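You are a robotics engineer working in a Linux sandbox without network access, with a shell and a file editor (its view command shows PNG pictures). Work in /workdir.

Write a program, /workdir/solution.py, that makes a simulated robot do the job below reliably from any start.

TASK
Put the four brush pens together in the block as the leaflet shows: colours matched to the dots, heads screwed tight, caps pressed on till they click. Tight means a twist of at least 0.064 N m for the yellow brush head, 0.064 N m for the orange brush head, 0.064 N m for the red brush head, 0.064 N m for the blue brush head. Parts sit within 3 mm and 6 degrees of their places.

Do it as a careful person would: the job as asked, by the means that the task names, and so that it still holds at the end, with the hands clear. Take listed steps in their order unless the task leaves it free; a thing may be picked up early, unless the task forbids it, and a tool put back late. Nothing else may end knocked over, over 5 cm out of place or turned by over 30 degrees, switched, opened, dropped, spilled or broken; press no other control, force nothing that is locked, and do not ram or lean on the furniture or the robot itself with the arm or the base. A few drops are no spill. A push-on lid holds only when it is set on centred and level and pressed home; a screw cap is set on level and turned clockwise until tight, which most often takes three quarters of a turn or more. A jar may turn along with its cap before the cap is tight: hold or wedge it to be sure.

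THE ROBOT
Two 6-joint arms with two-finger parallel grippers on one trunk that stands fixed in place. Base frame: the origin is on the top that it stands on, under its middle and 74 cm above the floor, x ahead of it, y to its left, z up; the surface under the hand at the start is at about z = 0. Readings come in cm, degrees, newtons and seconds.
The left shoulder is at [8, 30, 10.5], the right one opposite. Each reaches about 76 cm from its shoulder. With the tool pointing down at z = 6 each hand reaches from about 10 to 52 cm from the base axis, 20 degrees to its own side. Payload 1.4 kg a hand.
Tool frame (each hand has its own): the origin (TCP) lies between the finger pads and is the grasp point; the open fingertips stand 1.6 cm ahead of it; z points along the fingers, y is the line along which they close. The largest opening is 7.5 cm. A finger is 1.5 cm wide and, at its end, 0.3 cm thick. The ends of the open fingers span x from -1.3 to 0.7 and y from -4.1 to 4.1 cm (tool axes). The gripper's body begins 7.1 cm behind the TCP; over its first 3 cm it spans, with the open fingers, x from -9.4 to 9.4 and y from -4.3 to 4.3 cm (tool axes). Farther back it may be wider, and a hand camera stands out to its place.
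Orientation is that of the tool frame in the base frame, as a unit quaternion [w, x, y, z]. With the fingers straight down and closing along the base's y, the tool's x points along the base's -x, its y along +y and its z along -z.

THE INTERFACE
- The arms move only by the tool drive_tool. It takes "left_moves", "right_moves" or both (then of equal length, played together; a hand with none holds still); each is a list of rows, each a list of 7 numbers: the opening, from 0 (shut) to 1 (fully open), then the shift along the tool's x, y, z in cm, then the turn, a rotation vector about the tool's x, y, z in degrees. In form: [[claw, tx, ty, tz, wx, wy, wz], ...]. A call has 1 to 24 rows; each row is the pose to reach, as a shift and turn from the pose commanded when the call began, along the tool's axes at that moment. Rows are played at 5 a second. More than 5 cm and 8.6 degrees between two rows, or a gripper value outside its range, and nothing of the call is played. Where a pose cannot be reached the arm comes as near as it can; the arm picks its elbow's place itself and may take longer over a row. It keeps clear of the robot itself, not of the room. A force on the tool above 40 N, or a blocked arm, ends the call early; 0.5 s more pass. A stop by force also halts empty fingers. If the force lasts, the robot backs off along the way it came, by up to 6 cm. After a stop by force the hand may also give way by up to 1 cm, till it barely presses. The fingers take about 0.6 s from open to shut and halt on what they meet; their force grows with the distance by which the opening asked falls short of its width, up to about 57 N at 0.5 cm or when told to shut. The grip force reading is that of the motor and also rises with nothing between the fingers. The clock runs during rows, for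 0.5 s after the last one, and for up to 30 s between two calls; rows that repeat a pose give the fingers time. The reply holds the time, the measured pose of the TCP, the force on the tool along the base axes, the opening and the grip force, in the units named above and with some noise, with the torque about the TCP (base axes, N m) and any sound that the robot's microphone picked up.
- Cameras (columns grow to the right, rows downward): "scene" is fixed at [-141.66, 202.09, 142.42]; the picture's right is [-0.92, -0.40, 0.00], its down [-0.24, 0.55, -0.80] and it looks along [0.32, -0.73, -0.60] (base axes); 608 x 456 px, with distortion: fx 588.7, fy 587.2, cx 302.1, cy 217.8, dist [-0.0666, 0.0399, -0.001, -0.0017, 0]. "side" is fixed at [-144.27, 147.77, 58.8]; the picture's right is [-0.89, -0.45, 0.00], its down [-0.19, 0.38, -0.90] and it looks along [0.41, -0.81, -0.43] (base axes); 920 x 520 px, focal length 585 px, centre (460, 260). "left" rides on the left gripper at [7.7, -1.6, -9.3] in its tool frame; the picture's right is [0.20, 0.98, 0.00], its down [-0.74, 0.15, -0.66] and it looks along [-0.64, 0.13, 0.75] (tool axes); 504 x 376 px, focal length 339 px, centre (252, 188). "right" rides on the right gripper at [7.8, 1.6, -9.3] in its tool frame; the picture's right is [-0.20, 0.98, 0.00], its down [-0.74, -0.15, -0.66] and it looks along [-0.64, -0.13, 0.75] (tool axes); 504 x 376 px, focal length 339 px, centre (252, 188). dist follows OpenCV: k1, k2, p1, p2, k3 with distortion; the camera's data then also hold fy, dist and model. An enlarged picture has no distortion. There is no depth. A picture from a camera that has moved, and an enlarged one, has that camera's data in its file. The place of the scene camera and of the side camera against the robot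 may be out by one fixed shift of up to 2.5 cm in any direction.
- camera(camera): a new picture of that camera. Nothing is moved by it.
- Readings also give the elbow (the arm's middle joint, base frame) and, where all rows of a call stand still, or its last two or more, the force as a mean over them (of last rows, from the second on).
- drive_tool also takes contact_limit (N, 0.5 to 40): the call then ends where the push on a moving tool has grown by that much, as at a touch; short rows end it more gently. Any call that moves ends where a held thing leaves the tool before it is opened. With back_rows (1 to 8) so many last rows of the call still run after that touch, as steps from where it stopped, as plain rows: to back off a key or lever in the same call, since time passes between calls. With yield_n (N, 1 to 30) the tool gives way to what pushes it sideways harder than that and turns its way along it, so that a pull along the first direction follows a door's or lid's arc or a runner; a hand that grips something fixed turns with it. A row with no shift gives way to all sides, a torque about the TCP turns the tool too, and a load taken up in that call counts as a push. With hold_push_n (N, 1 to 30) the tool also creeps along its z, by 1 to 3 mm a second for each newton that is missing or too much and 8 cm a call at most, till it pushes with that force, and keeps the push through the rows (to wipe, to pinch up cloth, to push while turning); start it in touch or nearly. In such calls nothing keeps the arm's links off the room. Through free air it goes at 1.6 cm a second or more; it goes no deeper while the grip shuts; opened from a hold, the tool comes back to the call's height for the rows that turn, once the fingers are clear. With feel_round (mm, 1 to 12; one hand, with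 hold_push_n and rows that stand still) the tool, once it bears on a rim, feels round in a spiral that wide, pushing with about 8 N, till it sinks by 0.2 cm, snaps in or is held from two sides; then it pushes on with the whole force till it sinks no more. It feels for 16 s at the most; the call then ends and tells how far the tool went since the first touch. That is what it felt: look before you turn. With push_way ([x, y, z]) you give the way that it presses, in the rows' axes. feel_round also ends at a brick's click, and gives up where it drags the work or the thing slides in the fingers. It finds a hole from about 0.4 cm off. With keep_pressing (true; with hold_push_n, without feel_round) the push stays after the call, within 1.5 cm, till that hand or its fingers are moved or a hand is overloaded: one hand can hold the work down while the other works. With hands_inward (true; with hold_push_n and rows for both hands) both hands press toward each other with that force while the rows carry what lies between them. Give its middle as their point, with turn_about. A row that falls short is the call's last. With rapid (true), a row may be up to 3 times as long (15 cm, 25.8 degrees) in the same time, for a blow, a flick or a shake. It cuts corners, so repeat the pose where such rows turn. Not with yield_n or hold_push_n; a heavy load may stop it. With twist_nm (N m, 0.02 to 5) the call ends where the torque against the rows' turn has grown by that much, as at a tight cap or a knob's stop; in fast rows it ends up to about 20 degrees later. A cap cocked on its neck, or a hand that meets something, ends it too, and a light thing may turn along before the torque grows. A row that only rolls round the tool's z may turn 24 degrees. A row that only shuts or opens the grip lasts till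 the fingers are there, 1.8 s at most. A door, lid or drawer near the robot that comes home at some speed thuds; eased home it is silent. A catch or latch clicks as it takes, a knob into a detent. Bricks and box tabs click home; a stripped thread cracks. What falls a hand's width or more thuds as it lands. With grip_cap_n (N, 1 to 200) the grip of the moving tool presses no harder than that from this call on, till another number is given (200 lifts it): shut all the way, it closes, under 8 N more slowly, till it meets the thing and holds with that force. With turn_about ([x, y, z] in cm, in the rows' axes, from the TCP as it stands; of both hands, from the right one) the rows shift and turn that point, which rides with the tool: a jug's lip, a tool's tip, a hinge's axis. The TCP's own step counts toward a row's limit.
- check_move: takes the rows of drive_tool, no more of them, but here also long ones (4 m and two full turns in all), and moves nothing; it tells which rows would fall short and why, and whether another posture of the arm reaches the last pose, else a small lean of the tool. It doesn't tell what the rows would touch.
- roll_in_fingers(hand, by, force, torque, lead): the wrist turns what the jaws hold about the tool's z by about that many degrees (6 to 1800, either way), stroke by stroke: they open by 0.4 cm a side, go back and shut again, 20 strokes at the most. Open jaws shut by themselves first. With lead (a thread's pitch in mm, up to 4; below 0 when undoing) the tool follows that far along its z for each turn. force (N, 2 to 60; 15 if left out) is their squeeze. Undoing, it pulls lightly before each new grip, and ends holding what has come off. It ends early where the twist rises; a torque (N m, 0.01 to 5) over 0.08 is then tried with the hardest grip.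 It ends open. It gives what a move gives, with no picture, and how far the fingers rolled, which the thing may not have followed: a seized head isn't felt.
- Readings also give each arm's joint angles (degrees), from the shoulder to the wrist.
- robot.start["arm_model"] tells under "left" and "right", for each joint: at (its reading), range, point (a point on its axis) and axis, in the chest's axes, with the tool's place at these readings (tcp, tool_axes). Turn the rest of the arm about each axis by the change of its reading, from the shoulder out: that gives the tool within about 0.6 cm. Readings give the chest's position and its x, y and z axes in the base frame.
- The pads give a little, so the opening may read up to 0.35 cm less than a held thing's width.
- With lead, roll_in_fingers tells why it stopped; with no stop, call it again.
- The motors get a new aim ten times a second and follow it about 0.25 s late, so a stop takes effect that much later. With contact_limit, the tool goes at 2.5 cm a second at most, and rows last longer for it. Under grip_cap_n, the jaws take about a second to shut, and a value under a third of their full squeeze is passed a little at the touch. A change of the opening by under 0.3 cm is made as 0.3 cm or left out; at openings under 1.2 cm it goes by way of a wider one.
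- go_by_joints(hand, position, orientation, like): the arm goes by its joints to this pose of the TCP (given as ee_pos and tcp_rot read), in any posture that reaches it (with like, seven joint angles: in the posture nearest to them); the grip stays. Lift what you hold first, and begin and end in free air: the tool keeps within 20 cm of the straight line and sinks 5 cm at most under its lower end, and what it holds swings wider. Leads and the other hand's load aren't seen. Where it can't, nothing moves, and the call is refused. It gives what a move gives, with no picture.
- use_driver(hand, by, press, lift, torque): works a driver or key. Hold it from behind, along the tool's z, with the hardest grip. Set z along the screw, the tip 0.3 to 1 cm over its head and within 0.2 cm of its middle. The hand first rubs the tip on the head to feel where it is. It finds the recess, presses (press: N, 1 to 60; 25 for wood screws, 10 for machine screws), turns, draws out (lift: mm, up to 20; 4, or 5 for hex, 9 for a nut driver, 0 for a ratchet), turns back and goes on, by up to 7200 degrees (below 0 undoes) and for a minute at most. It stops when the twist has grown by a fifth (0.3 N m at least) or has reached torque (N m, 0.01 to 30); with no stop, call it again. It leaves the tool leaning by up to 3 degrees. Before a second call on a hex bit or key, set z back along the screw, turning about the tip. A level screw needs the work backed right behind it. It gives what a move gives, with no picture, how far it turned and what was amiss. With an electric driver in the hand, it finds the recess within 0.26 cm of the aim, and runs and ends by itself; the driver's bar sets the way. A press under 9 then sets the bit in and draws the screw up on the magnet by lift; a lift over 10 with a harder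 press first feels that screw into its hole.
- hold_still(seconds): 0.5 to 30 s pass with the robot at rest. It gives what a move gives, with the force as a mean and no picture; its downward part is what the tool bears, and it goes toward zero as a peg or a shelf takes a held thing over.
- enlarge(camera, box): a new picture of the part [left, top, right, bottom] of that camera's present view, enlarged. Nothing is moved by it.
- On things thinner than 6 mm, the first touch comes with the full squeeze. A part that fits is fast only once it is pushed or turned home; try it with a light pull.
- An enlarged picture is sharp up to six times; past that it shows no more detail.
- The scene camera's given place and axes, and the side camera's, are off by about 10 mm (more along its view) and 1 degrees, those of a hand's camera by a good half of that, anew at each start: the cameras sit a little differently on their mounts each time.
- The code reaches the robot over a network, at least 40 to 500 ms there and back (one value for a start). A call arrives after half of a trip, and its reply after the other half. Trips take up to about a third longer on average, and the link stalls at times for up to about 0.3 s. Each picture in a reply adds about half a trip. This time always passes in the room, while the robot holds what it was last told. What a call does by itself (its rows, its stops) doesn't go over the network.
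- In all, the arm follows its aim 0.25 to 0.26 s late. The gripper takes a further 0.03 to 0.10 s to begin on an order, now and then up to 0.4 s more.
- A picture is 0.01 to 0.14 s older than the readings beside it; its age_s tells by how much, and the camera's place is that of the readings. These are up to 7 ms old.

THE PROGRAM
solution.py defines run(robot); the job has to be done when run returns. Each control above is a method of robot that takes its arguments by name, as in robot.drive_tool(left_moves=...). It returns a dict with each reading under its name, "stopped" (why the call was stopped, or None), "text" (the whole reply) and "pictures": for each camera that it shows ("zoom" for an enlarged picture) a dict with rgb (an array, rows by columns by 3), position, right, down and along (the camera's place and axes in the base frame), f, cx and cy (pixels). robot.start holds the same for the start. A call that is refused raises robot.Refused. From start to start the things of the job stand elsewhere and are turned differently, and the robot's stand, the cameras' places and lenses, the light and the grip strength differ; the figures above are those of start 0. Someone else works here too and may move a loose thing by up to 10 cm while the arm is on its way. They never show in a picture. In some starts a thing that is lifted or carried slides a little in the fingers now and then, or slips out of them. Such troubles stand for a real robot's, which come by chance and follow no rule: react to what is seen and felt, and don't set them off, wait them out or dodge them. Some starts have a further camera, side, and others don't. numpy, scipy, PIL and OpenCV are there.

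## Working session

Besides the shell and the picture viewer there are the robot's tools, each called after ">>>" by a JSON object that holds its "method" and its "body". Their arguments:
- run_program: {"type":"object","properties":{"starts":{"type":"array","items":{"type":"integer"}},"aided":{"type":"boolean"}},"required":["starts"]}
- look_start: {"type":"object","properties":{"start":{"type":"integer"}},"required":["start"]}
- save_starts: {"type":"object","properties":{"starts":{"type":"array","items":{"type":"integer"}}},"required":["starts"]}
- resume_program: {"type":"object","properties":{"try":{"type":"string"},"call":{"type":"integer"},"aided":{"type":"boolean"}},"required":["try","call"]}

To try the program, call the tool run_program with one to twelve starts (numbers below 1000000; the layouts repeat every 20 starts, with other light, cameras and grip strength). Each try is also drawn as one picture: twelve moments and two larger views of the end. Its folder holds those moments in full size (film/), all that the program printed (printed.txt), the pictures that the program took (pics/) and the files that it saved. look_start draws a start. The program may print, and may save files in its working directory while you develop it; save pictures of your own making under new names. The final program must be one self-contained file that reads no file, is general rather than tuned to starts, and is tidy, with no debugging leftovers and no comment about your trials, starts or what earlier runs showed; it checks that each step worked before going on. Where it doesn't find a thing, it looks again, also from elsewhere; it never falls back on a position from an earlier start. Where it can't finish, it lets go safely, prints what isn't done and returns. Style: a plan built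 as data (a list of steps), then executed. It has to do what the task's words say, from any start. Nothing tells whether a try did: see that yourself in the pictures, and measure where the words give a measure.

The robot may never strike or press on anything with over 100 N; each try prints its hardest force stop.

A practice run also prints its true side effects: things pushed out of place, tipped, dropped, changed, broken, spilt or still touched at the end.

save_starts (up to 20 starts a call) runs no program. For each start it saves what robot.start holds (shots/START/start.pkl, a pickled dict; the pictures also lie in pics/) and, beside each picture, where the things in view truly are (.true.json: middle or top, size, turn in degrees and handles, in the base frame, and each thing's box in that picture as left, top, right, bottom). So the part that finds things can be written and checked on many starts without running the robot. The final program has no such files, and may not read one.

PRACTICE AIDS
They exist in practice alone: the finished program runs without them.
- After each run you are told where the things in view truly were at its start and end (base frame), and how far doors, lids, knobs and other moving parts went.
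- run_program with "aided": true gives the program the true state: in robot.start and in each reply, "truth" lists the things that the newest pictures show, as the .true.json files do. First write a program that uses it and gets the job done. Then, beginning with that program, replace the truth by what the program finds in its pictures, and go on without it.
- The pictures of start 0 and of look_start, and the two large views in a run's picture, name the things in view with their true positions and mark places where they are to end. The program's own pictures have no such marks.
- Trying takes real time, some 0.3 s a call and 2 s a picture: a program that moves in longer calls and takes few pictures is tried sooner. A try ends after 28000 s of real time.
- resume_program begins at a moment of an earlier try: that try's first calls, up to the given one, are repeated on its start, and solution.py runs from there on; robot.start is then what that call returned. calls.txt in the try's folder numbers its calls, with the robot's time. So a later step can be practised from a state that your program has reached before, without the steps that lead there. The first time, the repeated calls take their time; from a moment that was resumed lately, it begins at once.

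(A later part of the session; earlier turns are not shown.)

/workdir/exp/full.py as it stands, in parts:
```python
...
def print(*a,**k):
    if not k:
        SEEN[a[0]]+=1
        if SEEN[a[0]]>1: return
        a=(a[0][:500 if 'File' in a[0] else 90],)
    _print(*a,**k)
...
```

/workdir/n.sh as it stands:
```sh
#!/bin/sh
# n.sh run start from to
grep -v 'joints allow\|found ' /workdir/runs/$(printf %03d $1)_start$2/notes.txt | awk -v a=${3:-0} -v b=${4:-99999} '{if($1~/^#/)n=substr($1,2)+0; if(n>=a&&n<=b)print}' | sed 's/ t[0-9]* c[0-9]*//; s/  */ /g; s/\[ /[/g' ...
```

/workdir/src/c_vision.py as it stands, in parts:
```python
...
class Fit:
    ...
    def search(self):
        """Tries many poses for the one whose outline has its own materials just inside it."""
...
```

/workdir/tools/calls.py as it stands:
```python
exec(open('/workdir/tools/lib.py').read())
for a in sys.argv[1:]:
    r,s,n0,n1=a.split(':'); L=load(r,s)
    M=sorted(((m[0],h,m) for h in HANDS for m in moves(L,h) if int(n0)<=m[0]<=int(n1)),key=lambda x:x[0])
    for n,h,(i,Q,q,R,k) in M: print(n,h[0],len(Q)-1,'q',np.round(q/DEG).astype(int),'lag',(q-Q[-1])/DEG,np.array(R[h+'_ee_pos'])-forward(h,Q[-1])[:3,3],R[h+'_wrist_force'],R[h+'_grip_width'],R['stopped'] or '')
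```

>>> {"method": "run_program", "body": {"starts": [61,50,53,54,57,58,44,48,51,56], "aided": true}}

```text
start 61: the program ran to its end; ended at 2680 s after 1374 calls; force stops 0; side effects: none; picture: runs/018_start61/film.png
truly, at the start (base frame, cm): yellow pen barrel middle [46.1, 29.6, 5.6], turned -94.0 degrees; yellow ink cartridge middle [42.5, -25.9, 5.9], turned -94.0 degrees; orange pen barrel middle [45.4, 19.2, 5.6], turned -94.0 degrees; orange ink cartridge middle [41.8, -36.3, 5.9], turned -94.0 degrees; red pen barrel middle [46.4, 34.8, 5.6], turned -94.0 degrees; red ink cartridge middle [42.8, -20.7, 5.9], turned -94.0 degrees; blue pen barrel middle [45.7, 24.4, 5.6], turned -94.0 degrees; blue ink cartridge middle [42.1, -31.1, 5.9], turned -94.0 degrees; yellow brush head middle [39.8, 30.4, 1.9], turned 151.0 degrees; orange brush head middle [25.9, 19.9, 1.9], turned 24.0 degrees; red brush head middle [38.8, 36.5, 1.9], turned 157.0 degrees; red brush cap middle [22.2, -0.9, 1.9], turned -9.0 degrees; pen block middle [36.1, -0.2, 2.9], turned -94.0 degrees; fox picture middle [36.4, 46.4, -13.2], turned -94.0 degrees; pen board middle [36.1, -0.2, 2.2], turned -94.0 degrees; top rail middle [34.6, 29.9, -18.7], turned -94.0 degrees
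truly, at the end (base frame, cm): yellow pen barrel middle [37.3, 8.1, 6.4], turned -94.0 degrees; yellow ink cartridge middle [37.3, 8.1, 7.3], turned -92.0 degrees; orange pen barrel middle [36.9, 2.5, 6.4], turned -94.0 degrees; orange ink cartridge middle [36.9, 2.5, 7.3], turned -18.0 degrees; red pen barrel middle [36.6, -3.1, 6.4], turned 176.0 degrees; red ink cartridge middle [36.6, -3.1, 7.3], turned -34.0 degrees; blue pen barrel middle [36.2, -8.6, 6.4], turned 176.0 degrees; blue ink cartridge middle [36.2, -8.6, 7.3], turned -79.0 degrees; yellow brush head middle [37.3, 8.1, 13.0], turned 41.0 degrees; yellow brush cap middle [37.3, 8.1, 14.8], turned 103.0 degrees; orange brush head middle [36.9, 2.5, 13.0], turned 70.0 degrees; orange brush cap middle [36.9, 2.5, 14.8], turned 115.0 degrees; red brush head middle [36.6, -3.1, 13.0], turned 101.0 degrees; red brush cap middle [36.6, -3.1, 14.8], turned 41.0 degrees; blue brush head middle [36.2, -8.6, 13.0], turned 86.0 degrees; blue brush cap middle [36.2, -8.6, 14.8], turned 57.0 degrees
truly, parts that move: brown mailer right outer wall turns from 90 (shut) to 0 (open) degrees: -0 at the start, -0 to -0 on the way, -0 at the end; brown mailer right front ear turns from 90 (shut) to 0 (open) degrees: -0 at the start, -0 to -0 on the way, -0 at the end; brown mailer left front ear turns from 90 (shut) to 0 (open) degrees: -0 at the start, -0 to -0 on the way, -0 at the end; brown mailer left inner wall turns from 90 (shut) to 0 (open) degrees: 0 at the start, 0 to 0 on the way, 0 at the end; brown mailer right inner wall turns from 90 (shut) to 0 (open) degrees: 0 at the start, 0 to 0 on the way, 0 at the end
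All four pens are put together.

start 50: the program ran to its end; ended at 2359 s after 1496 calls; force stops 0; side effects: none; picture: runs/018_start50/film.png
truly, at the start (base frame, cm): yellow pen barrel middle [35.8, 36.1, 5.6], turned -87.0 degrees; yellow ink cartridge middle [39.1, -19.4, 5.9], turned -87.0 degrees; orange pen barrel middle [36.4, 25.8, 5.6], turned -87.0 degrees; orange ink cartridge middle [39.8, -29.7, 5.9], turned -87.0 degrees; red pen barrel middle [35.5, 41.3, 5.6], turned -87.0 degrees; red ink cartridge middle [38.8, -14.2, 5.9], turned -87.0 degrees; blue pen barrel middle [36.1, 31.0, 5.6], turned -87.0 degrees; blue ink cartridge middle [39.4, -24.5, 5.9], turned -87.0 degrees; yellow brush head middle [32.2, 32.2, 1.9], turned 4.0 degrees; yellow brush cap middle [25.4, -27.1, 1.9], turned 24.0 degrees; orange brush head middle [20.5, 42.6, 1.9], turned -176.0 degrees; orange brush cap middle [19.1, -28.5, 1.9], turned -53.0 degrees; red brush head middle [15.1, 23.2, 1.9], turned 178.0 degrees; red brush cap middle [19.9, 18.8, 1.9], turned 64.0 degrees; blue brush head middle [41.6, 40.2, 1.9], turned 45.0 degrees; blue brush cap middle [25.7, -31.7, 1.9], turned -54.0 degrees
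truly, at the end (base frame, cm): yellow pen barrel middle [29.8, 13.7, 6.4], turned -87.0 degrees; orange pen barrel middle [30.1, 8.2, 6.4], turned -177.0 degrees; orange ink cartridge middle [30.1, 8.2, 7.3], turned -11.0 degrees; red pen barrel middle [30.4, 2.6, 6.4], turned -177.0 degrees; blue pen barrel middle [30.7, -3.0, 6.4], turned -177.0 degrees; yellow brush head middle [29.8, 13.7, 13.0], turned -159.0 degrees; yellow brush cap middle [29.8, 13.7, 14.8], turned 125.0 degrees; orange brush head middle [30.1, 8.2, 13.0], turned 127.0 degrees; orange brush cap middle [30.1, 8.2, 14.8], turned 139.0 degrees; red brush head middle [30.4, 2.6, 13.0], turned 94.0 degrees; red brush cap middle [30.4, 2.6, 14.8], turned 62.0 degrees; blue brush head middle [30.7, -3.0, 13.0], turned 93.0 degrees; blue brush cap middle [30.7, -3.0, 14.8], turned 138.0 degrees; pen block middle [29.6, 5.3, 2.9], turned -87.0 degrees; pen board middle [29.6, 5.3, 2.2], turned -87.0 degrees; framing board middle [29.8, 35.4, -19.0], turned -87.0 degrees
Setback: the red head slipped out of the left hand
Setback: the orange head slipped out of the left hand
All four pens are put together.

start 53: the program ran to its end; ended at 2435 s after 1389 calls; force stops 0; side effects: none; picture: runs/018_start53/film.png
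truly, at the start (base frame, cm): yellow pen barrel middle [37.4, 31.4, 5.6], turned -85.0 degrees; yellow ink cartridge middle [42.3, -23.9, 5.9], turned -85.0 degrees; orange pen barrel middle [38.3, 21.1, 5.6], turned -85.0 degrees; orange ink cartridge middle [43.2, -34.3, 5.9], turned -85.0 degrees; red pen barrel middle [36.9, 36.6, 5.6], turned -85.0 degrees; red ink cartridge middle [41.8, -18.8, 5.9], turned -85.0 degrees; blue pen barrel middle [37.8, 26.3, 5.6], turned -85.0 degrees; blue ink cartridge middle [42.8, -29.1, 5.9], turned -85.0 degrees; yellow brush cap middle [26.3, -36.3, 1.9], turned 76.0 degrees; orange brush head middle [28.2, 26.0, 1.9], turned 154.0 degrees; orange brush cap middle [31.1, -36.9, 1.9], turned -98.0 degrees; red brush head middle [20.6, 0.0, 1.9], turned -57.0 degrees; blue brush head middle [15.9, 35.4, 1.9], turned 17.0 degrees; blue brush cap middle [24.5, -27.3, 1.9], turned 135.0 degrees; pen block middle [32.1, 0.4, 2.9], turned -85.0 degrees; pen board middle [32.1, 0.4, 2.2], turned -85.0 degrees
truly, at the end (base frame, cm): yellow pen barrel middle [32.0, 8.9, 6.4], turned -85.0 degrees; yellow ink cartridge middle [32.0, 8.9, 7.3], turned -69.0 degrees; orange pen barrel middle [32.5, 3.3, 6.4], turned -175.0 degrees; orange ink cartridge middle [32.5, 3.3, 7.3], turned -56.0 degrees; red pen barrel middle [33.0, -2.3, 6.4], turned -175.0 degrees; red ink cartridge middle [33.0, -2.3, 7.3], turned -84.0 degrees; blue pen barrel middle [33.4, -7.8, 6.4], turned -175.0 degrees; blue ink cartridge middle [33.4, -7.8, 7.3], turned -68.0 degrees; yellow brush cap middle [32.0, 8.9, 14.8], turned 123.0 degrees; orange brush head middle [32.5, 3.3, 13.0], turned 41.0 degrees; orange brush cap middle [32.5, 3.3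, 14.8], turned 1.0 degrees; red brush head middle [33.0, -2.3, 13.0], turned 35.0 degrees; red brush cap middle [33.0, -2.3, 14.8], turned 125.0 degrees; blue brush head middle [33.4, -7.8, 13.0], turned 94.0 degrees; blue brush cap middle [33.4, -7.8, 14.8], turned 124.0 degrees; fox picture middle [25.2, 46.5, -13.2], turned -85.0 degrees
All four pens are put together.

start 54: the program ran to its end; ended at 2286 s after 1362 calls; force stops 0; side effects: none; picture: runs/018_start54/film.png
truly, at the start (base frame, cm): yellow pen barrel middle [39.9, 35.9, 5.6], turned -88.0 degrees; yellow ink cartridge middle [41.8, -19.7, 5.9], turned -88.0 degrees; orange pen barrel middle [40.2, 25.5, 5.6], turned -88.0 degrees; orange ink cartridge middle [42.1, -30.1, 5.9], turned -88.0 degrees; red pen barrel middle [39.7, 41.1, 5.6], turned -88.0 degrees; red ink cartridge middle [41.6, -14.5, 5.9], turned -88.0 degrees; blue pen barrel middle [40.0, 30.7, 5.6], turned -88.0 degrees; blue ink cartridge middle [42.0, -24.9, 5.9], turned -88.0 degrees; yellow brush head middle [20.8, 8.5, 1.9], turned -32.0 degrees; orange brush head middle [21.8, 25.1, 1.9], turned -122.0 degrees; orange brush cap middle [23.6, -30.2, 1.9], turned 107.0 degrees; red brush head middle [23.1, 33.6, 1.9], turned -115.0 degrees; red brush cap middle [40.1, 16.5, 1.9], turned -116.0 degrees; blue brush head middle [18.8, 37.5, 1.9], turned 15.0 degrees; blue brush cap middle [22.5, -25.0, 1.9], turned -51.0 degrees; pen block middle [32.9, 5.2, 2.9], turned -88.0 degrees
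truly, at the end (base frame, cm): yellow pen barrel middle [33.3, 13.6, 6.4], turned -88.0 degrees; yellow ink cartridge middle [33.3, 13.6, 7.3], turned -26.0 degrees; orange pen barrel middle [33.5, 8.0, 6.4], turned -88.0 degrees; orange ink cartridge middle [33.5, 8.0, 7.3], turned -73.0 degrees; red pen barrel middle [33.6, 2.4, 6.4], turned -88.0 degrees; red ink cartridge middle [33.6, 2.4, 7.3], turned -86.0 degrees; blue pen barrel middle [33.8, -3.1, 6.4], turned -178.0 degrees; blue ink cartridge middle [33.8, -3.1, 7.3], turned -71.0 degrees; yellow brush head middle [33.3, 13.6, 13.0], turned 92.0 degrees; orange brush head middle [33.5, 8.0, 13.0], turned 122.0 degrees; orange brush cap middle [33.5, 8.0, 14.8], turned 123.0 degrees; red brush head middle [33.6, 2.4, 13.0], turned 91.0 degrees; red brush cap middle [33.6, 2.4, 14.8], turned 103.0 degrees; blue brush head middle [33.8, -3.1, 13.0], turned 92.0 degrees; blue brush cap middle [33.8, -3.1, 14.8], turned 61.0 degrees; pen block middle [32.9, 5.2, 2.9], turned -88.0 degrees
All four pens are put together.

start 57: the program ran to its end; ended at 2057 s after 1367 calls; force stops 0; side effects: none; picture: runs/018_start57/film.png
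truly, at the start (base frame, cm): yellow pen barrel middle [42.7, 32.0, 5.6], turned -92.0 degrees; yellow ink cartridge middle [41.2, -23.6, 5.9], turned -92.0 degrees; orange pen barrel middle [42.5, 21.6, 5.6], turned -92.0 degrees; orange ink cartridge middle [40.9, -33.9, 5.9], turned -92.0 degrees; red pen barrel middle [42.9, 37.2, 5.6], turned -92.0 degrees; red ink cartridge middle [41.4, -18.4, 5.9], turned -92.0 degrees; blue pen barrel middle [42.6, 26.8, 5.6], turned -92.0 degrees; blue ink cartridge middle [41.1, -28.7, 5.9], turned -92.0 degrees; yellow brush head middle [22.4, 35.6, 1.9], turned 52.0 degrees; yellow brush cap middle [19.2, -34.5, 1.9], turned -13.0 degrees; orange brush head middle [24.7, 18.3, 1.9], turned 50.0 degrees; red brush head middle [37.1, 16.8, 1.9], turned 173.0 degrees; red brush cap middle [44.3, -34.1, 1.9], turned 179.0 degrees; blue brush head middle [30.8, 42.2, 1.9], turned -120.0 degrees; pen block middle [33.9, 1.9, 2.9], turned -92.0 degrees; pen board middle [33.9, 1.9, 2.2], turned -92.0 degrees
truly, at the end (base frame, cm): yellow pen barrel middle [34.7, 10.2, 6.4], turned -92.0 degrees; yellow ink cartridge middle [34.7, 10.2, 7.3], turned -31.0 degrees; orange pen barrel middle [34.6, 4.7, 6.4], turned -92.0 degrees; orange ink cartridge middle [34.6, 4.7, 7.3], turned -13.0 degrees; red pen barrel middle [34.4, -0.9, 6.4], turned 178.0 degrees; red ink cartridge middle [34.4, -0.9, 7.3], turned -31.0 degrees; blue pen barrel middle [34.2, -6.5, 6.4], turned 178.0 degrees; blue ink cartridge middle [34.2, -6.5, 7.3], turned -76.0 degrees; yellow brush head middle [34.7, 10.2, 13.0], turned 88.0 degrees; yellow brush cap middle [34.7, 10.2, 14.8], turned 165.0 degrees; orange brush head middle [34.6, 4.7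, 13.0], turned 58.0 degrees; orange brush cap middle [34.6, 4.7, 14.8], turned 119.0 degrees; red brush head middle [34.4, -0.9, 13.0], turned 103.0 degrees; red brush cap middle [34.4, -0.9, 14.8], turned -170.0 degrees; blue brush head middle [34.2, -6.5, 13.0], turned 88.0 degrees; blue brush cap middle [34.2, -6.5, 14.8], turned 118.0 degrees
truly, parts that move: brown mailer front wall turns from 90 (shut) to 0 (open) degrees: 0 at the start, 0 to 0 on the way, 0 at the end; brown mailer left front ear turns from 90 (shut) to 0 (open) degrees: -0 at the start, -0 to -0 on the way, -0 at the end
All four pens are put together.

start 58: the program ran to its end; ended at 2062 s after 1336 calls; force stops 0; side effects: none; picture: runs/018_start58/film.png
truly, at the start (base frame, cm): yellow pen barrel middle [42.1, 23.3, 5.6], turned -90.0 degrees; yellow ink cartridge middle [42.1, -32.3, 5.9], turned -90.0 degrees; orange pen barrel middle [42.1, 12.9, 5.6], turned -90.0 degrees; orange ink cartridge middle [42.1, -42.7, 5.9], turned -90.0 degrees; red pen barrel middle [42.1, 28.5, 5.6], turned -90.0 degrees; red ink cartridge middle [42.1, -27.1, 5.9], turned -90.0 degrees; blue pen barrel middle [42.1, 18.1, 5.6], turned -90.0 degrees; blue ink cartridge middle [42.1, -37.5, 5.9], turned -90.0 degrees; yellow brush head middle [47.9, 25.8, 1.9], turned 173.0 degrees; orange brush head middle [26.1, 16.7, 1.9], turned 1.0 degrees; orange brush cap middle [30.1, -32.3, 2.8], turned -90.0 degrees; red brush head middle [47.9, 19.1, 1.9], turned -79.0 degrees; red brush cap middle [22.7, -31.5, 1.9], turned -95.0 degrees; blue brush head middle [25.0, 34.0, 1.9], turned 174.0 degrees; pen block middle [34.1, -7.1, 2.9], turned -90.0 degrees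; pen board middle [34.1, -7.1, 2.2], turned -90.0 degrees
truly, at the end (base frame, cm): yellow pen barrel middle [34.7, 1.4, 6.4], turned 180.0 degrees; yellow ink cartridge middle [34.7, 1.4, 7.3], turned -17.0 degrees; orange pen barrel middle [34.8, -4.2, 6.4], turned -180.0 degrees; orange ink cartridge middle [34.8, -4.2, 7.3], turned -59.0 degrees; red pen barrel middle [34.8, -9.8, 6.4], turned 179.0 degrees; red ink cartridge middle [34.8, -9.8, 7.3], turned -73.0 degrees; blue pen barrel middle [34.7, -15.4, 6.4], turned 180.0 degrees; blue ink cartridge middle [34.7, -15.4, 7.3], turned -58.0 degrees; yellow brush head middle [34.7, 1.4, 13.0], turned 45.0 degrees; yellow brush cap middle [34.7, 1.4, 14.8], turned 134.0 degrees; orange brush head middle [34.8, -4.2, 13.0], turned 0.0 degrees; orange brush cap middle [34.8, -4.2, 14.8], turned -29.0 degrees; red brush head middle [34.8, -9.8, 13.0], turned 104.0 degrees; red brush cap middle [34.8, -9.8, 14.8], turned 61.0 degrees; blue brush head middle [34.7, -15.4, 13.0], turned 89.0 degrees; blue brush cap middle [34.7, -15.4, 14.8], turned 72.0 degrees
truly, parts that move: brown mailer front wall turns from 90 (shut) to 0 (open) degrees: 0 at the start, 0 to 0 on the way, 0 at the end; brown mailer left front ear turns from 90 (shut) to 0 (open) degrees: -0 at the start, -0 to -0 on the way, -0 at the end
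All four pens are put together.

start 44: the program ran to its end; ended at 2414 s after 1287 calls; force stops 0; side effects: none; picture: runs/018_start44/film.png
truly, at the start (base frame, cm): yellow pen barrel middle [42.0, 38.6, 5.6], turned -93.0 degrees; yellow ink cartridge middle [39.4, -16.9, 5.9], turned -93.0 degrees; orange pen barrel middle [41.5, 28.2, 5.6], turned -93.0 degrees; orange ink cartridge middle [38.9, -27.3, 5.9], turned -93.0 degrees; red pen barrel middle [42.3, 43.8, 5.6], turned -93.0 degrees; red ink cartridge middle [39.6, -11.7, 5.9], turned -93.0 degrees; blue pen barrel middle [41.8, 33.4, 5.6], turned -93.0 degrees; blue ink cartridge middle [39.1, -22.1, 5.9], turned -93.0 degrees; yellow brush head middle [22.3, 39.9, 1.9], turned 35.0 degrees; yellow brush cap middle [24.3, -19.6, 1.9], turned 100.0 degrees; orange brush head middle [25.0, 30.8, 1.9], turned 73.0 degrees; orange brush cap middle [18.3, -26.8, 1.9], turned 55.0 degrees; red brush head middle [36.0, 45.3, 1.9], turned -83.0 degrees; red brush cap middle [22.9, -12.1, 1.9], turned -177.0 degrees; blue brush head middle [21.1, 7.6, 1.9], turned -83.0 degrees; blue brush cap middle [25.8, -25.5, 1.9], turned 128.0 degrees
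truly, at the end (base frame, cm): yellow pen barrel middle [33.6, 17.0, 6.4], turned -93.0 degrees; orange pen barrel middle [33.3, 11.4, 6.4], turned -93.0 degrees; orange ink cartridge middle [33.3, 11.4, 7.3], turned -16.0 degrees; red pen barrel middle [33.1, 5.8, 6.4], turned -93.0 degrees; blue pen barrel middle [32.8, 0.2, 6.4], turned 177.0 degrees; yellow brush head middle [33.6, 17.0, 13.0], turned 87.0 degrees; yellow brush cap middle [33.6, 17.0, 14.8], turned 117.0 degrees; orange brush head middle [33.3, 11.4, 13.0], turned 87.0 degrees; orange brush cap middle [33.3, 11.4, 14.8], turned 115.0 degrees; red brush head middle [33.1, 5.8, 13.0], turned 117.0 degrees; red brush cap middle [33.1, 5.8, 14.8], turned 117.0 degrees; blue brush head middle [32.8, 0.2, 13.0], turned 87.0 degrees; blue brush cap middle [32.8, 0.2, 14.8], turned 60.0 degrees; pen block middle [32.6, 8.7, 2.9], turned -93.0 degrees; pen board middle [32.6, 8.6, 2.2], turned -93.0 degrees; framing board middle [36.0, 38.5, -19.0], turned -93.0 degrees
All four pens are put together.

start 48: the program ran to its end; ended at 2370 s after 1373 calls; force stops 0; side effects: none; picture: runs/018_start48/film.png
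truly, at the start (base frame, cm): yellow pen barrel middle [45.5, 21.9, 5.6], turned -92.0 degrees; yellow ink cartridge middle [43.1, -33.6, 5.9], turned -92.0 degrees; orange pen barrel middle [45.0, 11.5, 5.6], turned -92.0 degrees; orange ink cartridge middle [42.6, -44.0, 5.9], turned -92.0 degrees; red pen barrel middle [45.7, 27.1, 5.6], turned -92.0 degrees; red ink cartridge middle [43.3, -28.4, 5.9], turned -92.0 degrees; blue pen barrel middle [45.2, 16.7, 5.6], turned -92.0 degrees; blue ink cartridge middle [42.9, -38.8, 5.9], turned -92.0 degrees; yellow brush head middle [35.9, 25.5, 1.9], turned -31.0 degrees; yellow brush cap middle [21.8, -44.6, 1.9], turned 100.0 degrees; orange brush head middle [27.3, -1.8, 1.9], turned 27.0 degrees; orange brush cap middle [21.3, -34.6, 1.9], turned 123.0 degrees; red brush head middle [30.8, 25.2, 1.9], turned -96.0 degrees; red brush cap middle [23.7, -24.9, 1.9], turned 57.0 degrees; blue brush head middle [49.2, 22.0, 1.9], turned -18.0 degrees; blue brush cap middle [24.1, -39.8, 1.9], turned -98.0 degrees
truly, at the end (base frame, cm): yellow pen barrel middle [37.2, 0.2, 6.4], turned -93.0 degrees; yellow ink cartridge middle [37.2, 0.2, 7.3], turned -77.0 degrees; orange pen barrel middle [36.9, -5.3, 6.4], turned -93.0 degrees; orange ink cartridge middle [36.9, -5.3, 7.3], turned -62.0 degrees; red pen barrel middle [36.7, -10.9, 6.4], turned 177.0 degrees; red ink cartridge middle [36.7, -10.9, 7.3], turned -76.0 degrees; blue pen barrel middle [36.4, -16.5, 6.4], turned 177.0 degrees; blue ink cartridge middle [36.4, -16.5, 7.3], turned -60.0 degrees; yellow brush head middle [37.2, 0.2, 13.0], turned 45.0 degrees; yellow brush cap middle [37.2, 0.2, 14.8], turned 117.0 degrees; orange brush head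 middle [36.9, -5.3, 13.0], turned 58.0 degrees; orange brush cap middle [36.9, -5.3, 14.8], turned 133.0 degrees; red brush head middle [36.7, -10.9, 13.0], turned 102.0 degrees; red brush cap middle [36.7, -10.9, 14.8], turned 117.0 degrees; blue brush head middle [36.4, -16.5, 13.0], turned 16.0 degrees; blue brush cap middle [36.4, -16.5, 14.8], turned 58.0 degrees
All four pens are put together.

start 51: the program ran to its end; ended at 2183 s after 1330 calls; force stops 0; side effects: none; picture: runs/018_start51/film.png
truly, at the start (base frame, cm): yellow pen barrel middle [39.6, 45.2, 5.6], turned -87.0 degrees; yellow ink cartridge middle [42.2, -10.4, 5.9], turned -87.0 degrees; orange pen barrel middle [40.1, 34.8, 5.6], turned -87.0 degrees; orange ink cartridge middle [42.7, -20.8, 5.9], turned -87.0 degrees; red pen barrel middle [39.4, 50.3, 5.6], turned -87.0 degrees; red ink cartridge middle [42.0, -5.2, 5.9], turned -87.0 degrees; blue pen barrel middle [39.9, 40.0, 5.6], turned -87.0 degrees; blue ink cartridge middle [42.5, -15.6, 5.9], turned -87.0 degrees; yellow brush head middle [31.7, 45.1, 1.9], turned -13.0 degrees; yellow brush cap middle [28.2, -22.3, 1.9], turned -51.0 degrees; orange brush head middle [44.7, 44.3, 1.9], turned 163.0 degrees; orange brush cap middle [26.5, -13.4, 1.9], turned 178.0 degrees; red brush head middle [23.8, 16.7, 1.9], turned -21.0 degrees; red brush cap middle [19.8, 19.0, 1.9], turned 126.0 degrees; blue brush head middle [24.4, 54.2, 1.9], turned 77.0 degrees; blue brush cap middle [21.6, -21.0, 1.9], turned -108.0 degrees
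truly, at the end (base frame, cm): yellow pen barrel middle [33.3, 22.9, 6.4], turned -88.0 degrees; yellow ink cartridge middle [33.3, 22.9, 7.3], turned -40.0 degrees; orange pen barrel middle [33.6, 17.2, 6.4], turned -87.0 degrees; red pen barrel middle [33.8, 11.7, 6.4], turned -89.0 degrees; red ink cartridge middle [33.8, 11.7, 7.3], turned -56.0 degrees; blue pen barrel middle [34.1, 6.1, 6.4], turned -177.0 degrees; yellow brush head middle [33.3, 22.9, 13.0], turned -8.0 degrees; yellow brush cap middle [33.3, 22.9, 14.8], turned 79.0 degrees; orange brush head middle [33.6, 17.2, 13.0], turned 94.0 degrees; orange brush cap middle [33.6, 17.2, 14.8], turned 121.0 degrees; red brush head middle [33.8, 11.7, 13.0], turned 91.0 degrees; red brush cap middle [33.8, 11.7, 14.8], turned 97.0 degrees; blue brush head middle [34.1, 6.1, 13.0], turned 92.0 degrees; blue brush cap middle [34.1, 6.1, 14.8], turned 141.0 degrees; pen block middle [33.1, 14.4, 2.9], turned -87.0 degrees; pen board middle [33.1, 14.4, 2.2], turned -87.0 degrees
Setback: the fingers met something on their way to the blue cap
All four pens are put together.

start 56: the program ran to its end; ended at 2943 s after 1570 calls; force stops 0; side effects: none; picture: runs/018_start56/film.png
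truly, at the start (base frame, cm): yellow pen barrel middle [44.2, 32.5, 5.6], turned -96.0 degrees; yellow ink cartridge middle [38.8, -22.8, 5.9], turned -96.0 degrees; orange pen barrel middle [43.2, 22.1, 5.6], turned -96.0 degrees; orange ink cartridge middle [37.8, -33.2, 5.9], turned -96.0 degrees; red pen barrel middle [44.7, 37.7, 5.6], turned -96.0 degrees; red ink cartridge middle [39.3, -17.7, 5.9], turned -96.0 degrees; blue pen barrel middle [43.7, 27.3, 5.6], turned -96.0 degrees; blue ink cartridge middle [38.3, -28.0, 5.9], turned -96.0 degrees; yellow brush head middle [30.3, 31.7, 1.9], turned 55.0 degrees; yellow brush cap middle [19.8, -24.5, 1.9], turned -165.0 degrees; orange brush head middle [41.6, 15.6, 1.9], turned -139.0 degrees; orange brush cap middle [23.7, -24.8, 1.9], turned -4.0 degrees; red brush head middle [26.4, 19.2, 1.9], turned -6.0 degrees; blue brush head middle [26.0, 36.8, 1.9], turned 106.0 degrees; pen block middle [33.3, 3.0, 2.9], turned -96.0 degrees; pen board middle [33.3, 3.0, 2.2], turned -96.0 degrees
truly, at the end (base frame, cm): yellow pen barrel middle [34.7, 11.3, 6.4], turned -96.0 degrees; yellow ink cartridge middle [34.7, 11.3, 7.3], turned -35.0 degrees; orange pen barrel middle [34.2, 5.8, 6.4], turned -96.0 degrees; orange ink cartridge middle [34.2, 5.8, 7.3], turned -20.0 degrees; red pen barrel middle [33.6, 0.2, 6.4], turned -96.0 degrees; red ink cartridge middle [33.6, 0.2, 7.3], turned -23.0 degrees; blue pen barrel middle [33.1, -5.4, 6.4], turned -96.0 degrees; blue ink cartridge middle [33.1, -5.4, 7.3], turned -93.0 degrees; yellow brush head middle [34.7, 11.3, 13.0], turned 39.0 degrees; yellow brush cap middle [34.7, 11.3, 14.8], turned 161.0 degrees; orange brush head middle [34.2,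 5.8, 13.0], turned -6.0 degrees; orange brush cap middle [34.2, 5.8, 14.8], turned 105.0 degrees; red brush head middle [33.6, 0.2, 13.0], turned 86.0 degrees; red brush cap middle [33.6, 0.2, 14.8], turned -169.0 degrees; blue brush head middle [33.1, -5.4, 13.0], turned 69.0 degrees; blue brush cap middle [33.1, -5.4, 14.8], turned 112.0 degrees
Setback: the red barrel does not go in
Setback: the red cartridge slipped out of the right hand
Setback: the right arm was stopped while it turned
All four pens are put together.
```

```bash
cd /workdir; cp -r src /tmp/src18; cat > tools/audit.py <<'EOF'
import sys,glob,re,collections
for d in sorted(glob.glob('/workdir/runs/%03d_start*'%int(sys.argv[1]))):
    T=open(d+'/notes.txt').read().split('\n'); o=[]; heard=collections.Counter(); cur=None; pk=collections.Counter(); tw=[]
    for l in T:
        w=l.split()
        if ' STEP ' in l: cur=w[4][0]+w[5][:3]
        if ' reached ' in l: pk[cur]+=1
        if ' stroke ' in l:
            tw.append(w[5])
            if w[6]=='3': o.append('%s:%s(%s|max free %s)'%(cur[0],w[4],' '.join(tw[-3:]),max(map(float,tw[:-4] or [9])))); tw=[]
        m=re.search(r'heard[^;]*',l)
        if m: heard[(cur or '')[1:]+':'+re.sub(r'[\d.]+','',m[0])[:50]]+=1
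    print(d[-8:],' '.join(o)); print('   ',''.join(str(v)+(' ' if i%4==3 else '') for i,v in enumerate(pk.values())),dict(heard),sum('MOVED' in l for l in T),sum('poor look' in l for l in T),T[-2])
EOF
python tools/audit.py 18; grep -h TROUBLE runs/018_*/notes.txt; cat runs/018_start56/printed.txt; ls runs/018_start56 runs/018_start56/film
```

```text
_start44 b:3.56(0.16 0.13 0.13|max free -0.0) r:3.56(0.15 0.15 0.15|max free 0.01) o:3.56(0.16 0.18 0.16|max free 0.02) y:3.33(0.17 0.17 0.17|max free 0.02)
    1111 1111 2111 1111  {'cap:heard: snap': 4} 0 20 #1287 t2414 c112 END 195
_start48 b:3.56(0.20 0.20 0.20|max free 0.05) r:3.56(0.20 0.20 0.23|max free 0.02) o:3.56(0.19 0.17 0.16|max free 0.01) y:3.47(0.21 0.23 0.23|max free 0.03)
    1111 1112 1221 1111  {'cap:heard: snap': 4} 0 18 #1373 t2370 c125 END 194
_start50 b:3.56(0.17 0.16 0.16|max free 0.02) r:3.56(0.19 0.22 0.22|max free 0.04) o:3.56(0.17 0.19 0.18|max free 0.03) y:3.56(0.19 0.17 0.18|max free 0.02)
    1112 1111 1111 1111  {'cap:heard: snap': 4} 0 26 #1496 t2359 c142 END 185
_start51 b:3.56(0.20 0.18 0.19|max free 0.04) r:3.56(0.18 0.18 0.18|max free 0.03) o:3.56(0.17 0.21 0.20|max free 0.02) y:3.44(0.16 0.17 0.18|max free 0.03)
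    1111 1111 1211 1111  {'cap:heard: snap': 4} 0 27 #1328 t2183 c123 END 193
_start53 b:3.56(0.18 0.18 0.17|max free 0.02) r:3.56(0.19 0.18 0.18|max free 0.01) o:3.56(0.22 0.22 0.20|max free 0.01) y:3.56(0.15 0.14 0.13|max free 0.0)
    1111 1111 1112 1111  {'cap:heard: snap': 4} 0 23 #1389 t2435 c128 END 191
_start54 b:3.56(0.19 0.22 0.22|max free 0.03) r:3.56(0.18 0.18 0.19|max free 0.02) o:3.56(0.20 0.23 0.20|max free 0.03) y:3.56(0.21 0.21 0.19|max free 0.01)
    1131 1111 1211 1111  {'cap:heard: snap': 4} 0 24 #1362 t2286 c116 END 192
_start56 b:3.56(0.19 0.19 0.20|max free 0.04) r:0.64(0.23 0.23 0.19|max free 0.23) o:3.56(0.18 0.19 0.19|max free 0.01) y:3.56(0.23 0.22 0.22|max free 0.02)
    11111 1111 2211 1111  {'car:heard: thud stopped in row  (right hand): the held': 1, 'cap:heard: snap': 4} 0 33 #1570 t2943 c147 END 193
_start57 b:3.56(0.20 0.19 0.20|max free 0.01) r:3.56(0.22 0.21 0.21|max free 0.01) o:3.56(0.21 0.19 0.20|max free 0.02) y:3.56(0.21 0.17 0.19|max free 0.0)
    1321 1114 2111 1111  {'cap:heard: snap': 4} 0 24 #1367 t2057 c120 END 193
_start58 b:3.56(0.17 0.17 0.17|max free 0.04) r:3.56(0.18 0.18 0.18|max free 0.02) o:3.56(0.16 0.19 0.17|max free -0.0) y:3.56(0.20 0.19 0.19|max free 0.02)
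    1111 1111 2211 1111  {'cap:heard: snap': 4} 0 16 #1336 t2062 c122 END 196
_start61 b:3.56(0.20 0.20 0.18|max free 0.03) r:3.56(0.19 0.18 0.19|max free 0.03) o:3.33(0.16 0.17 0.18|max free 0.02) y:3.56(0.21 0.22 0.22|max free 0.03)
    1111 1111 2211 1111  {'cap:heard: snap': 4} 0 31 #1374 t2679 c113 END 195
#689 t1039 c74 TROUBLE the red head slipped out of the left hand
#861 t1347 c87 TROUBLE the orange head slipped out of the left hand
#1246 t2060 c116 TROUBLE the fingers met something on their way to the blue cap
#1259 t2077 c117 TROUBLE the fingers met something on their way to the blue cap
#213 t394 c45 TROUBLE the red barrel does not go in
#311 t523 c59 TROUBLE the red barrel does not go in
#590 t1007 c79 TROUBLE the red cartridge slipped out of the right hand
#1010 t1846 c108 TROUBLE the right arm was stopped while it turned
Setback: the red barrel does not go in
Setback: the red cartridge slipped out of the right hand
Setback: the right arm was stopped while it turned
All four pens are put together.
runs/018_start56:
calls.txt
film
film.png
log.pkl
notes.txt
pics
printed.txt
solution.py
state1049.pkl
state1172.pkl
state128.pkl
state1301.pkl
state1368.pkl
state1436.pkl
state1502.pkl
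state364.pkl
state403.pkl
state437.pkl
state510.pkl
state578.pkl
state670.pkl
state742.pkl
state879.pkl
state90.pkl

runs/018_start56/film:
00_0s.png
01_84s.png
02_145s.png
03_292s.png
04_447s.png
05_761s.png
06_946s.png
07_1301s.png
08_1604s.png
09_2193s.png
10_2560s.png
11_2943s.png
```

View /workdir/runs/018_start56/film.png

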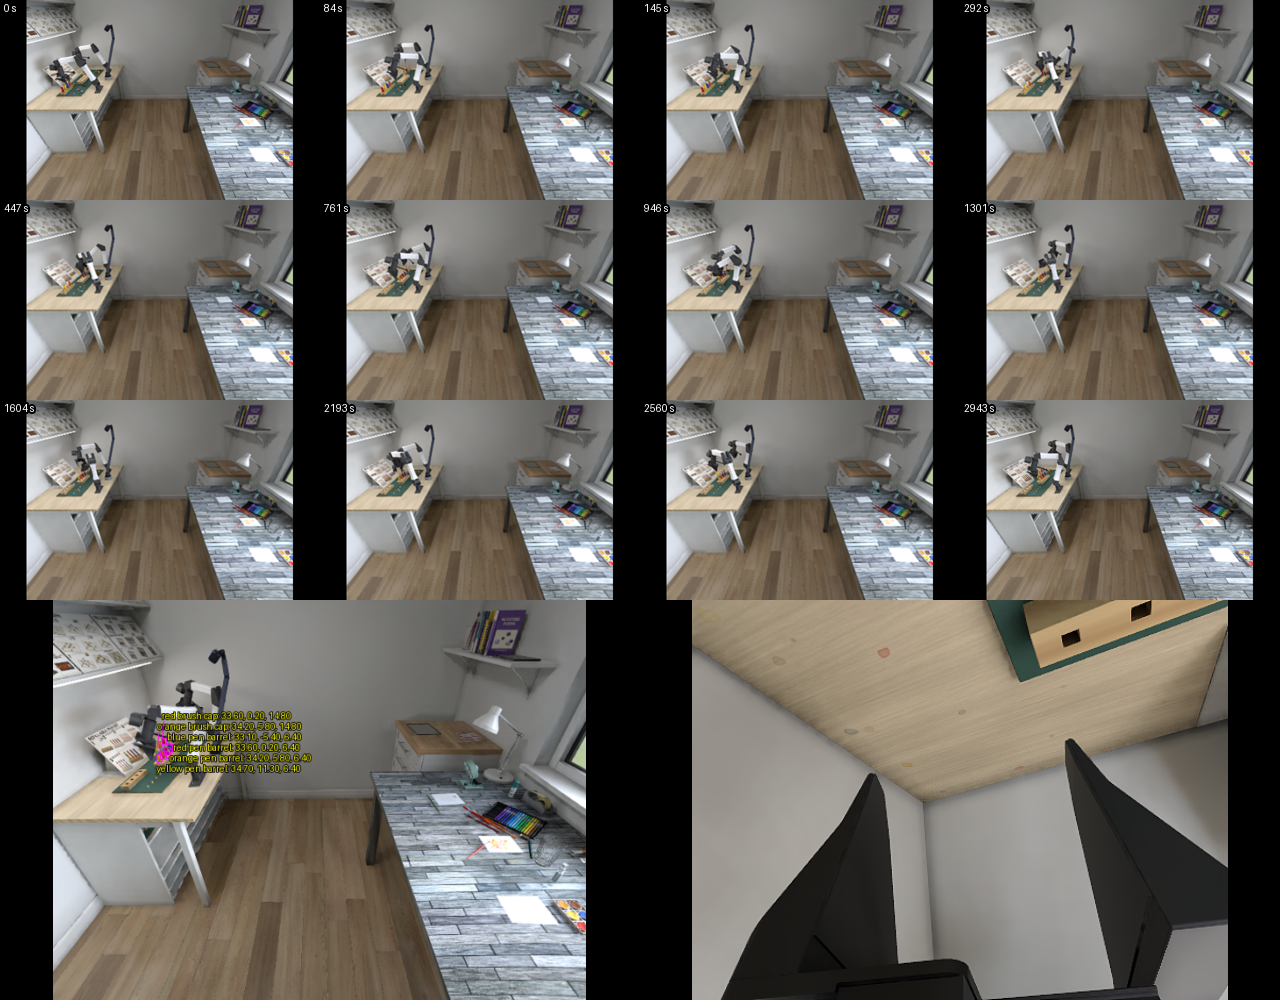

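```bash
cd /workdir && ./n.sh 18 56 128 215 | cut -c1-150 | grep -v "^#[0-9]* pen"| head -75; echo ...; ./n.sh 18 56 1000 1050 | cut -c1-260
```

```text
#128 placed blue barrel err[0.01 -0.02 -0.04] tilt0 0.86 166 [0.11 -0.04 0.95]
#128 STATE
#128 STEP red barrel None
#128 plan red barrel 0.99 [('left', 0.97)]
#136 grip red barrel 1.76 [-0.9 -0.45 0.52] [0.16 0.03 -0.07] 30.00
#143 gauge red barrel 0.70 124 0.34 [0.22 -0.07 0.08 -0.4 -0.77 0. ]
#143 sureness 4.00
#143 line up red barrel err[-0.01 0.03 0.1 ] tilt0 [-0.24 0.05 -0.3 0.3 0.8 -0.24] 0.00
#145 lower 3.64 [-0.1 -0.07 0.07] [-0.8 0.2 0.9] -0.50
#146 lower 3.31 [-0.13 -0.01 -0. ] [0. -0.3 0.4] 0.90
#147 lower 2.99 [-0.06 -0.03 0.08] [-0.9 0.5 2.1] 0.40
#148 lower 2.66 [0.06 -0.01 0.06] [0.3 0.4 0.7] 2.10
#149 lower 2.33 [0.02 0.01 0. ] [-0.2 -0.7 -0.3] 2.10
#150 lower 2.00 [0.03 -0.02 0.07] [-0.9 0. 1. ] 2.10
#152 gauge red barrel 0.81 85 0.44 [0.45 0.04 -0.04 0.17 -1.45 0. ]
#152 sureness 4.00
#152 reached red barrel 0.52 2.05 T[0. 0. 2.] y-95 t1/1
#155 gauge red barrel 0.68 104 0.40 [-0.05 0.01 -0.03 0.01 1.2 0. ]
#155 sureness 4.00
#155 line up red barrel err[0.34 0.05 -0.05] tilt1 [-0.4 -0.13 0.1 -0.18 -0.21 -0.51] 0.00
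#157 lower 2.69 [0.04 0.01 0.06] [0.8 -0.9 3.8] 0.40
#158 lower 2.34 [0.11 0.01 0.33] [-1. -0.4 9.7] 0.40
#160 gauge red barrel 0.82 104 0.44 [-0.03 0.08 0.02 0.37 0.46 -0. ]
#160 sureness 4.00
#160 reached red barrel 0.12 2.72 T[0. 0. 2.8] y-95 t2/2
#163 gauge red barrel 0.73 130 0.39 [0.01 0.06 -0.38 0.76 -3.47 -0. ]
#163 sureness 4.00
#163 line up red barrel err[0.16 -0. -0.44] tilt2 [-0.02 -0.16 0.46 -0.73 2.85 -0.35] 0.00
#165 lower 3.48 [0.11 0.14 -0.07] [-0.1 -0.7 0.3] 0.30
#166 lower 3.11 [0.14 0.01 0.05] [-0.2 0. 0.4] 0.30
#167 lower 2.74 [-0.08 -0.02 -0.06] [1.5 -1.3 0.4] 0.40
#168 lower 2.37 [-0.13 0.06 -0.01] [1. -1.2 3. ] 0.40
#169 lower 2.00 [-0.17 0.04 0.28] [0.5 -0.7 8.7] 0.40
#171 gauge red barrel 0.84 108 0.43 [0.13 0.1 0.02 0.7 -0.85 -0. ]
#171 sureness 4.00
#171 reached red barrel 0.11 2.31 T[0. 0. 2.7] y-95 t5/5
#173 push [-0.09 0.06 2.23] 0.08 11.30 [0.5 0.2 8.7] 1.74
#174 push [-0.04 0.11 2.19] 0.04 14.54 [0. -0.2 12.5] 1.74
#177 gauge red barrel 0.81 109 0.43 [-0.09 0.05 -0.03 0.85 0.22 -0. ]
#177 sureness 4.00
#180 gauge red barrel 0.76 137 0.41 [-0.1 0.07 -0.07 0.87 0.7 0. ]
#180 sureness 4.00
#180 line up red barrel err[0.1 0.05 -0.38] tilt5 [0.15 -0.11 0.34 -0.6 -0.47 0.3 ] 0.00
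#182 lower 3.06 [-0.14 -0.05 -0.22] [1.5 -3. 0.9] -0.50
#183 lower 2.71 [0.09 0.09 -0.02] [1.5 -2. 0.3] 0.90
#184 lower 2.35 [0.02 0.18 0.01] [1.2 -1.6 2.6] 0.90
#185 lower 2.00 [-0.01 0.15 0.32] [-0.7 -1.8 7.3] 0.90
#187 gauge red barrel 0.82 111 0.42 [0.09 0.07 0.08 0.82 -0.64 -0. ]
#187 sureness 4.00
#187 reached red barrel 0.38 2.44 T[0. 0. 2.8] y-95 t5/5
#189 push [0.11 0.18 2.34] 0.07 9.44 [-1.7 2.1 6.2] 1.74
#190 push [0.07 0.18 2.33] 0.01 13.01 [0.9 -1.9 10.5] 1.74
#193 gauge red barrel 0.80 113 0.42 [0.03 0.1 0.02 0.87 -0.11 0. ]
#193 sureness 4.00
#196 gauge red barrel 0.72 132 0.40 [-0.1 0.09 -0.06 0.88 0.61 -0. ]
#196 sureness 4.00
#196 line up red barrel err[0.08 -0.01 -0.41] tilt5 [0.04 -0.11 -0.15 0.03 -0.03 -0.41] 0.00
#198 lower 3.63 [-0. -0.06 0. ] [1.1 -1. 0.4] 0.60
#199 lower 3.30 [-0.02 0. -0.05] [1. -1.2 0.6] 0.40
#200 lower 2.98 [-0.08 -0. -0.05] [1.7 -1.2 0.7] 0.60
#201 lower 2.65 [-0.01 -0.04 0.05] [1.8 -2.2 0.7] 0.70
#202 lower 2.33 [-0.02 0.04 0.04] [1. -1.4 1.3] 0.70
#203 lower 2.00 [-0.01 0.05 0.32] [0.3 -1.5 4.8] 0.70
#205 gauge red barrel 0.82 110 0.43 [0. 0.05 0.04 0.75 -0.35 -0. ]
#205 sureness 4.00
#205 reached red barrel 0.08 2.36 T[0. 0. 2.8] y-95 t5/5
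#207 push [0.07 0.11 2.31] 0.01 9.18 [-0.4 0.6 3.6] 1.74
#208 push [0.04 0.14 2.28] 0.03 11.70 [0.5 -0.7 9.4] 1.74
#209 push [-0. 0.1 2.24] 0.04 14.10 [1. -0.4 10.7] 1.74
#212 gauge red barrel 0.80 109 0.42 [-0.04 -0.01 -0.02 0.81 -0.08 0. ]
#212 sureness 4.00
#213 TROUBLE the red barrel does not go in
...
#1002 twist [0.26 0.34 0.21 0.25 0.17 0.21 0.32 0.38] [-0.14 0.01 0.07] [1.9 2.3 4.3] 2.04
#1003 stroke 3.44 0.25 2
#1009 TEXT drive_tool stopped in row 3 (right hand): the held thing left the tool; the commanded pose is now the measured one
#1010 TROUBLE the right arm was stopped while it turned
#1011 screw red head right 31 5.00
#1020 twist [0.01 0.05 0.05 0.03 0.03 0.03 0.01 0.02] [-0.15 -0.17 -0.16] [2.9 2.5 0.6] 3.60
#1026 twist [0.26 0.33 0.23 0.28 0.18 0.19 0.32 0.31] [-0.23 0.05 -0.06] [0. 1.6 0. ] 2.03
#1027 stroke 0.42 0.23 1
#1033 twist [0.31 0.37 0.21 0.26 0.16 0.18 0.29 0.29] [-0.02 -0.05 -0.06] [1.9 2. 2.8] 2.03
#1034 stroke 0.53 0.23 2
#1040 twist [0.23 0.29 0.17 0.22 0.11 0.1 0.31 0.29] [-0.05 -0.07 0.06] [1.8 1.4 2.5] 2.03
#1041 stroke 0.64 0.19 3
#1047 pen red barrel 0.77 49 [-0.06 0.06 -0. -0.01 -0.18 -0.04]
#1049 placed red head err[-0.12 -0.01 0.07] tilt0 0.65 288 [0.06 0.07 0.26]
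#1049 STATE
#1049 STEP orange head None
```

```bash
cd /workdir && ./n.sh 18 51 1228 1290 | cut -c1-150; grep " found " runs/018_start51/notes.txt | grep cap; python tools/calls.py 18:51:1240:1247; python tools/calls.py 18:51:1254:1260
```

```text
#1232 pen red barrel 0.81 103 [-0.01 0.03 0.02 0.44 -0.03 -0.06]
#1234 placed red cap err[-0.07 -0.07 0.03] tilt0 0.81 256 [0.09 0.06 1.21]
#1234 STATE
#1234 STEP blue cap None
#1240 inspect try blue cap 0.91 125
#1240 ends blue cap 1 0.57 159 None
#1240 ends blue cap 1 0.38 137 0.02
#1240 ends blue cap -1 0.62 183 None
#1240 ends blue cap -1 0.50 182 None
#1240 sureness -3.83
#1240 inspect blue cap err[0.06 -0.05 0.13] tilt90 dir1.00 0.91 125
#1240 plan blue cap 0.98 [('right', 0.92)]
#1242 TEXT drive_tool right hand out of reach, approached as far as the arm can: row 9 (row 9: the arm would meet the robot's body; short by 0.3 cm an
#1246 TEXT drive_tool right hand out of reach, approached as far as the arm can: row 2 (row 2: the arm would meet the robot's body; short by 0.7 cm an
#1246 TROUBLE the fingers met something on their way to the blue cap
#1254 inspect try blue cap 0.97 142
#1254 ends blue cap 1 0.57 212 None
#1254 ends blue cap 1 0.43 138 0.28
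#1254 ends blue cap -1 0.51 187 None
#1254 ends blue cap -1 0.29 105 None
#1254 sureness 8.16
#1254 inspect blue cap err[-0. -0.06 0.03] tilt90 dir1.00 0.97 142
#1254 plan blue cap 0.95 [('right', 0.84)]
#1255 TEXT drive_tool right hand out of reach, approached as far as the arm can: row 14 (row 14: the arm would meet the robot's body; short by 0.4 cm 
#1259 TEXT drive_tool right hand out of reach, approached as far as the arm can: row 1 (row 1: the arm would meet the robot's body; short by 0.7 cm an
#1259 TROUBLE the fingers met something on their way to the blue cap
#1265 inspect try blue cap 1.00 146
#1265 sureness 8.16
#1265 inspect blue cap err[0. -0.05 0.03] tilt90 dir1.00 1.00 146
#1265 plan blue cap 0.94 [('right', 0.84)]
#1272 grip blue cap 1.95 [-0.03 -0.26 0.06] [0.02 -0.05 0.03] 75.00
#1280 poor look right 0.00 0 0.00 0
#1280 block? 0.00 0 0.00 0 0.00 [-0. -0. 0. 0. 0. 0.]
#1281 pen blue barrel 0.71 116 [-0. -0.01 0.07 -0.12 -0.21 -0.01]
#1281 gauge blue cap 0.69 74 0.43 [-0.02 -0.02 0.21 0.03 2.83 -0. ]
#1281 sureness 8.16
#1281 line up blue cap err[-0.08 -0.02 0.15] tilt4 [-0. -0.04 -0.18 -0. -3.06 -0.38] 0.00
#1283 lower 3.76 [-0.02 -0.1 -0.02] [0.7 -0.1 0.9] 0.50
#1284 lower 3.40 [0.08 -0.06 0.03] [-0.2 0. 0.7] 0.90
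#1285 lower 3.03 [-0.03 0.03 0.04] [-0.2 -0.3 0.7] 0.70
#1286 lower 2.67 [-0.12 0.05 -0.02] [0.5 -0.2 0.7] 0.70
#1287 lower 2.31 [-0.13 0.09 -0.01] [0.2 -0.4 1.4] 0.70
#1288 lower 1.95 [-0.01 -0.03 -0.03] [-0.9 0.4 0.5] 1.40
#1289 lower 1.58 [0. 0.02 0.08] [-1.2 0.1 0.8] 0.50
#1290 lower 1.22 [0.08 -0.04 -0.01] [0.7 0.4 0.7] 0.80
#47 t112 c27 found yellow cap err[-0.08  0.   -0.01] tilt90 dir1.00
#47 t112 c27 found orange cap err[ 0.05  0.12 -0.  ] tilt90 dir1.00
#47 t112 c27 found red cap err[ 0.07 -0.08 -0.03] tilt90 dir1.00
#47 t112 c27 found blue cap err[ 0.09  0.04 -0.01] tilt90 dir-1.00
1241 r 24 q [ 53 -23 128  68 -20  64] lag [ 0.18  0.28 -0.57  1.11  0.68 -1.34] [-0.35 -0.03  0.02] [0.9, 0.4, -0.1] 3.56 
1242 r 11 q [ 74 -27 150  58 -30  82] lag [-1.33  0.35 -1.62  1.17  1.12 -2.25] [ 0.01 -0.1   0.35] [0.1, 1.4, -0.2] 3.56 
1243 r 2 q [ 75 -27 150  58 -30  82] lag [-1.22  0.41 -1.7   1.09  1.12 -2.22] [ 0.01 -0.01  0.37] [0.6, -0.4, 0.2] 3.56 
1245 r 2 q [ 74 -27 150  58 -30  82] lag [-0.95  0.58 -1.45  1.28  0.99 -2.19] [-0.05 -0.13  0.27] [-1.1, -0.6, -1.3] 3.56 
1246 r 3 q [ 74 -26 151  57 -30  83] lag [-1.95 -0.58 -2.91  2.73  1.   -0.56] [0.24 0.08 1.08] [-0.9, -0.1, 0.1] 3.56 
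1247 r 6 q [ 73 -20 141  61 -29  87] lag [-2.11 -0.78 -2.66  1.56  0.21 -1.05] [0.58 0.14 1.22] [-0.7, -0.6, -0.2] 7.45 
1255 r 15 q [ 72 -27 149  58 -26  85] lag [-2.    0.31 -2.03  1.31  2.79  1.99] [-0.07  0.29  0.22] [0.7, 1.3, 0.5] 3.56 
1257 r 2 q [ 73 -27 150  58 -27  85] lag [-1.09  0.58 -1.5   1.3   2.29  1.35] [-0.21  0.18  0.05] [1.2, 0.0, 0.4] 3.56 
1259 r 2 q [ 73 -27 150  58 -27  85] lag [-1.6  -0.93 -2.63  3.46  2.23  1.79] [-0.11  0.04  0.82] [1.5, 0.0, 0.1] 3.56 
1260 r 3 q [ 76 -21 140  67 -25  80] lag [-1.44 -1.25 -2.12  2.1   0.94  2.22] [0.21 0.17 0.96] [0.9, -0.4, -0.6] 7.45 
```

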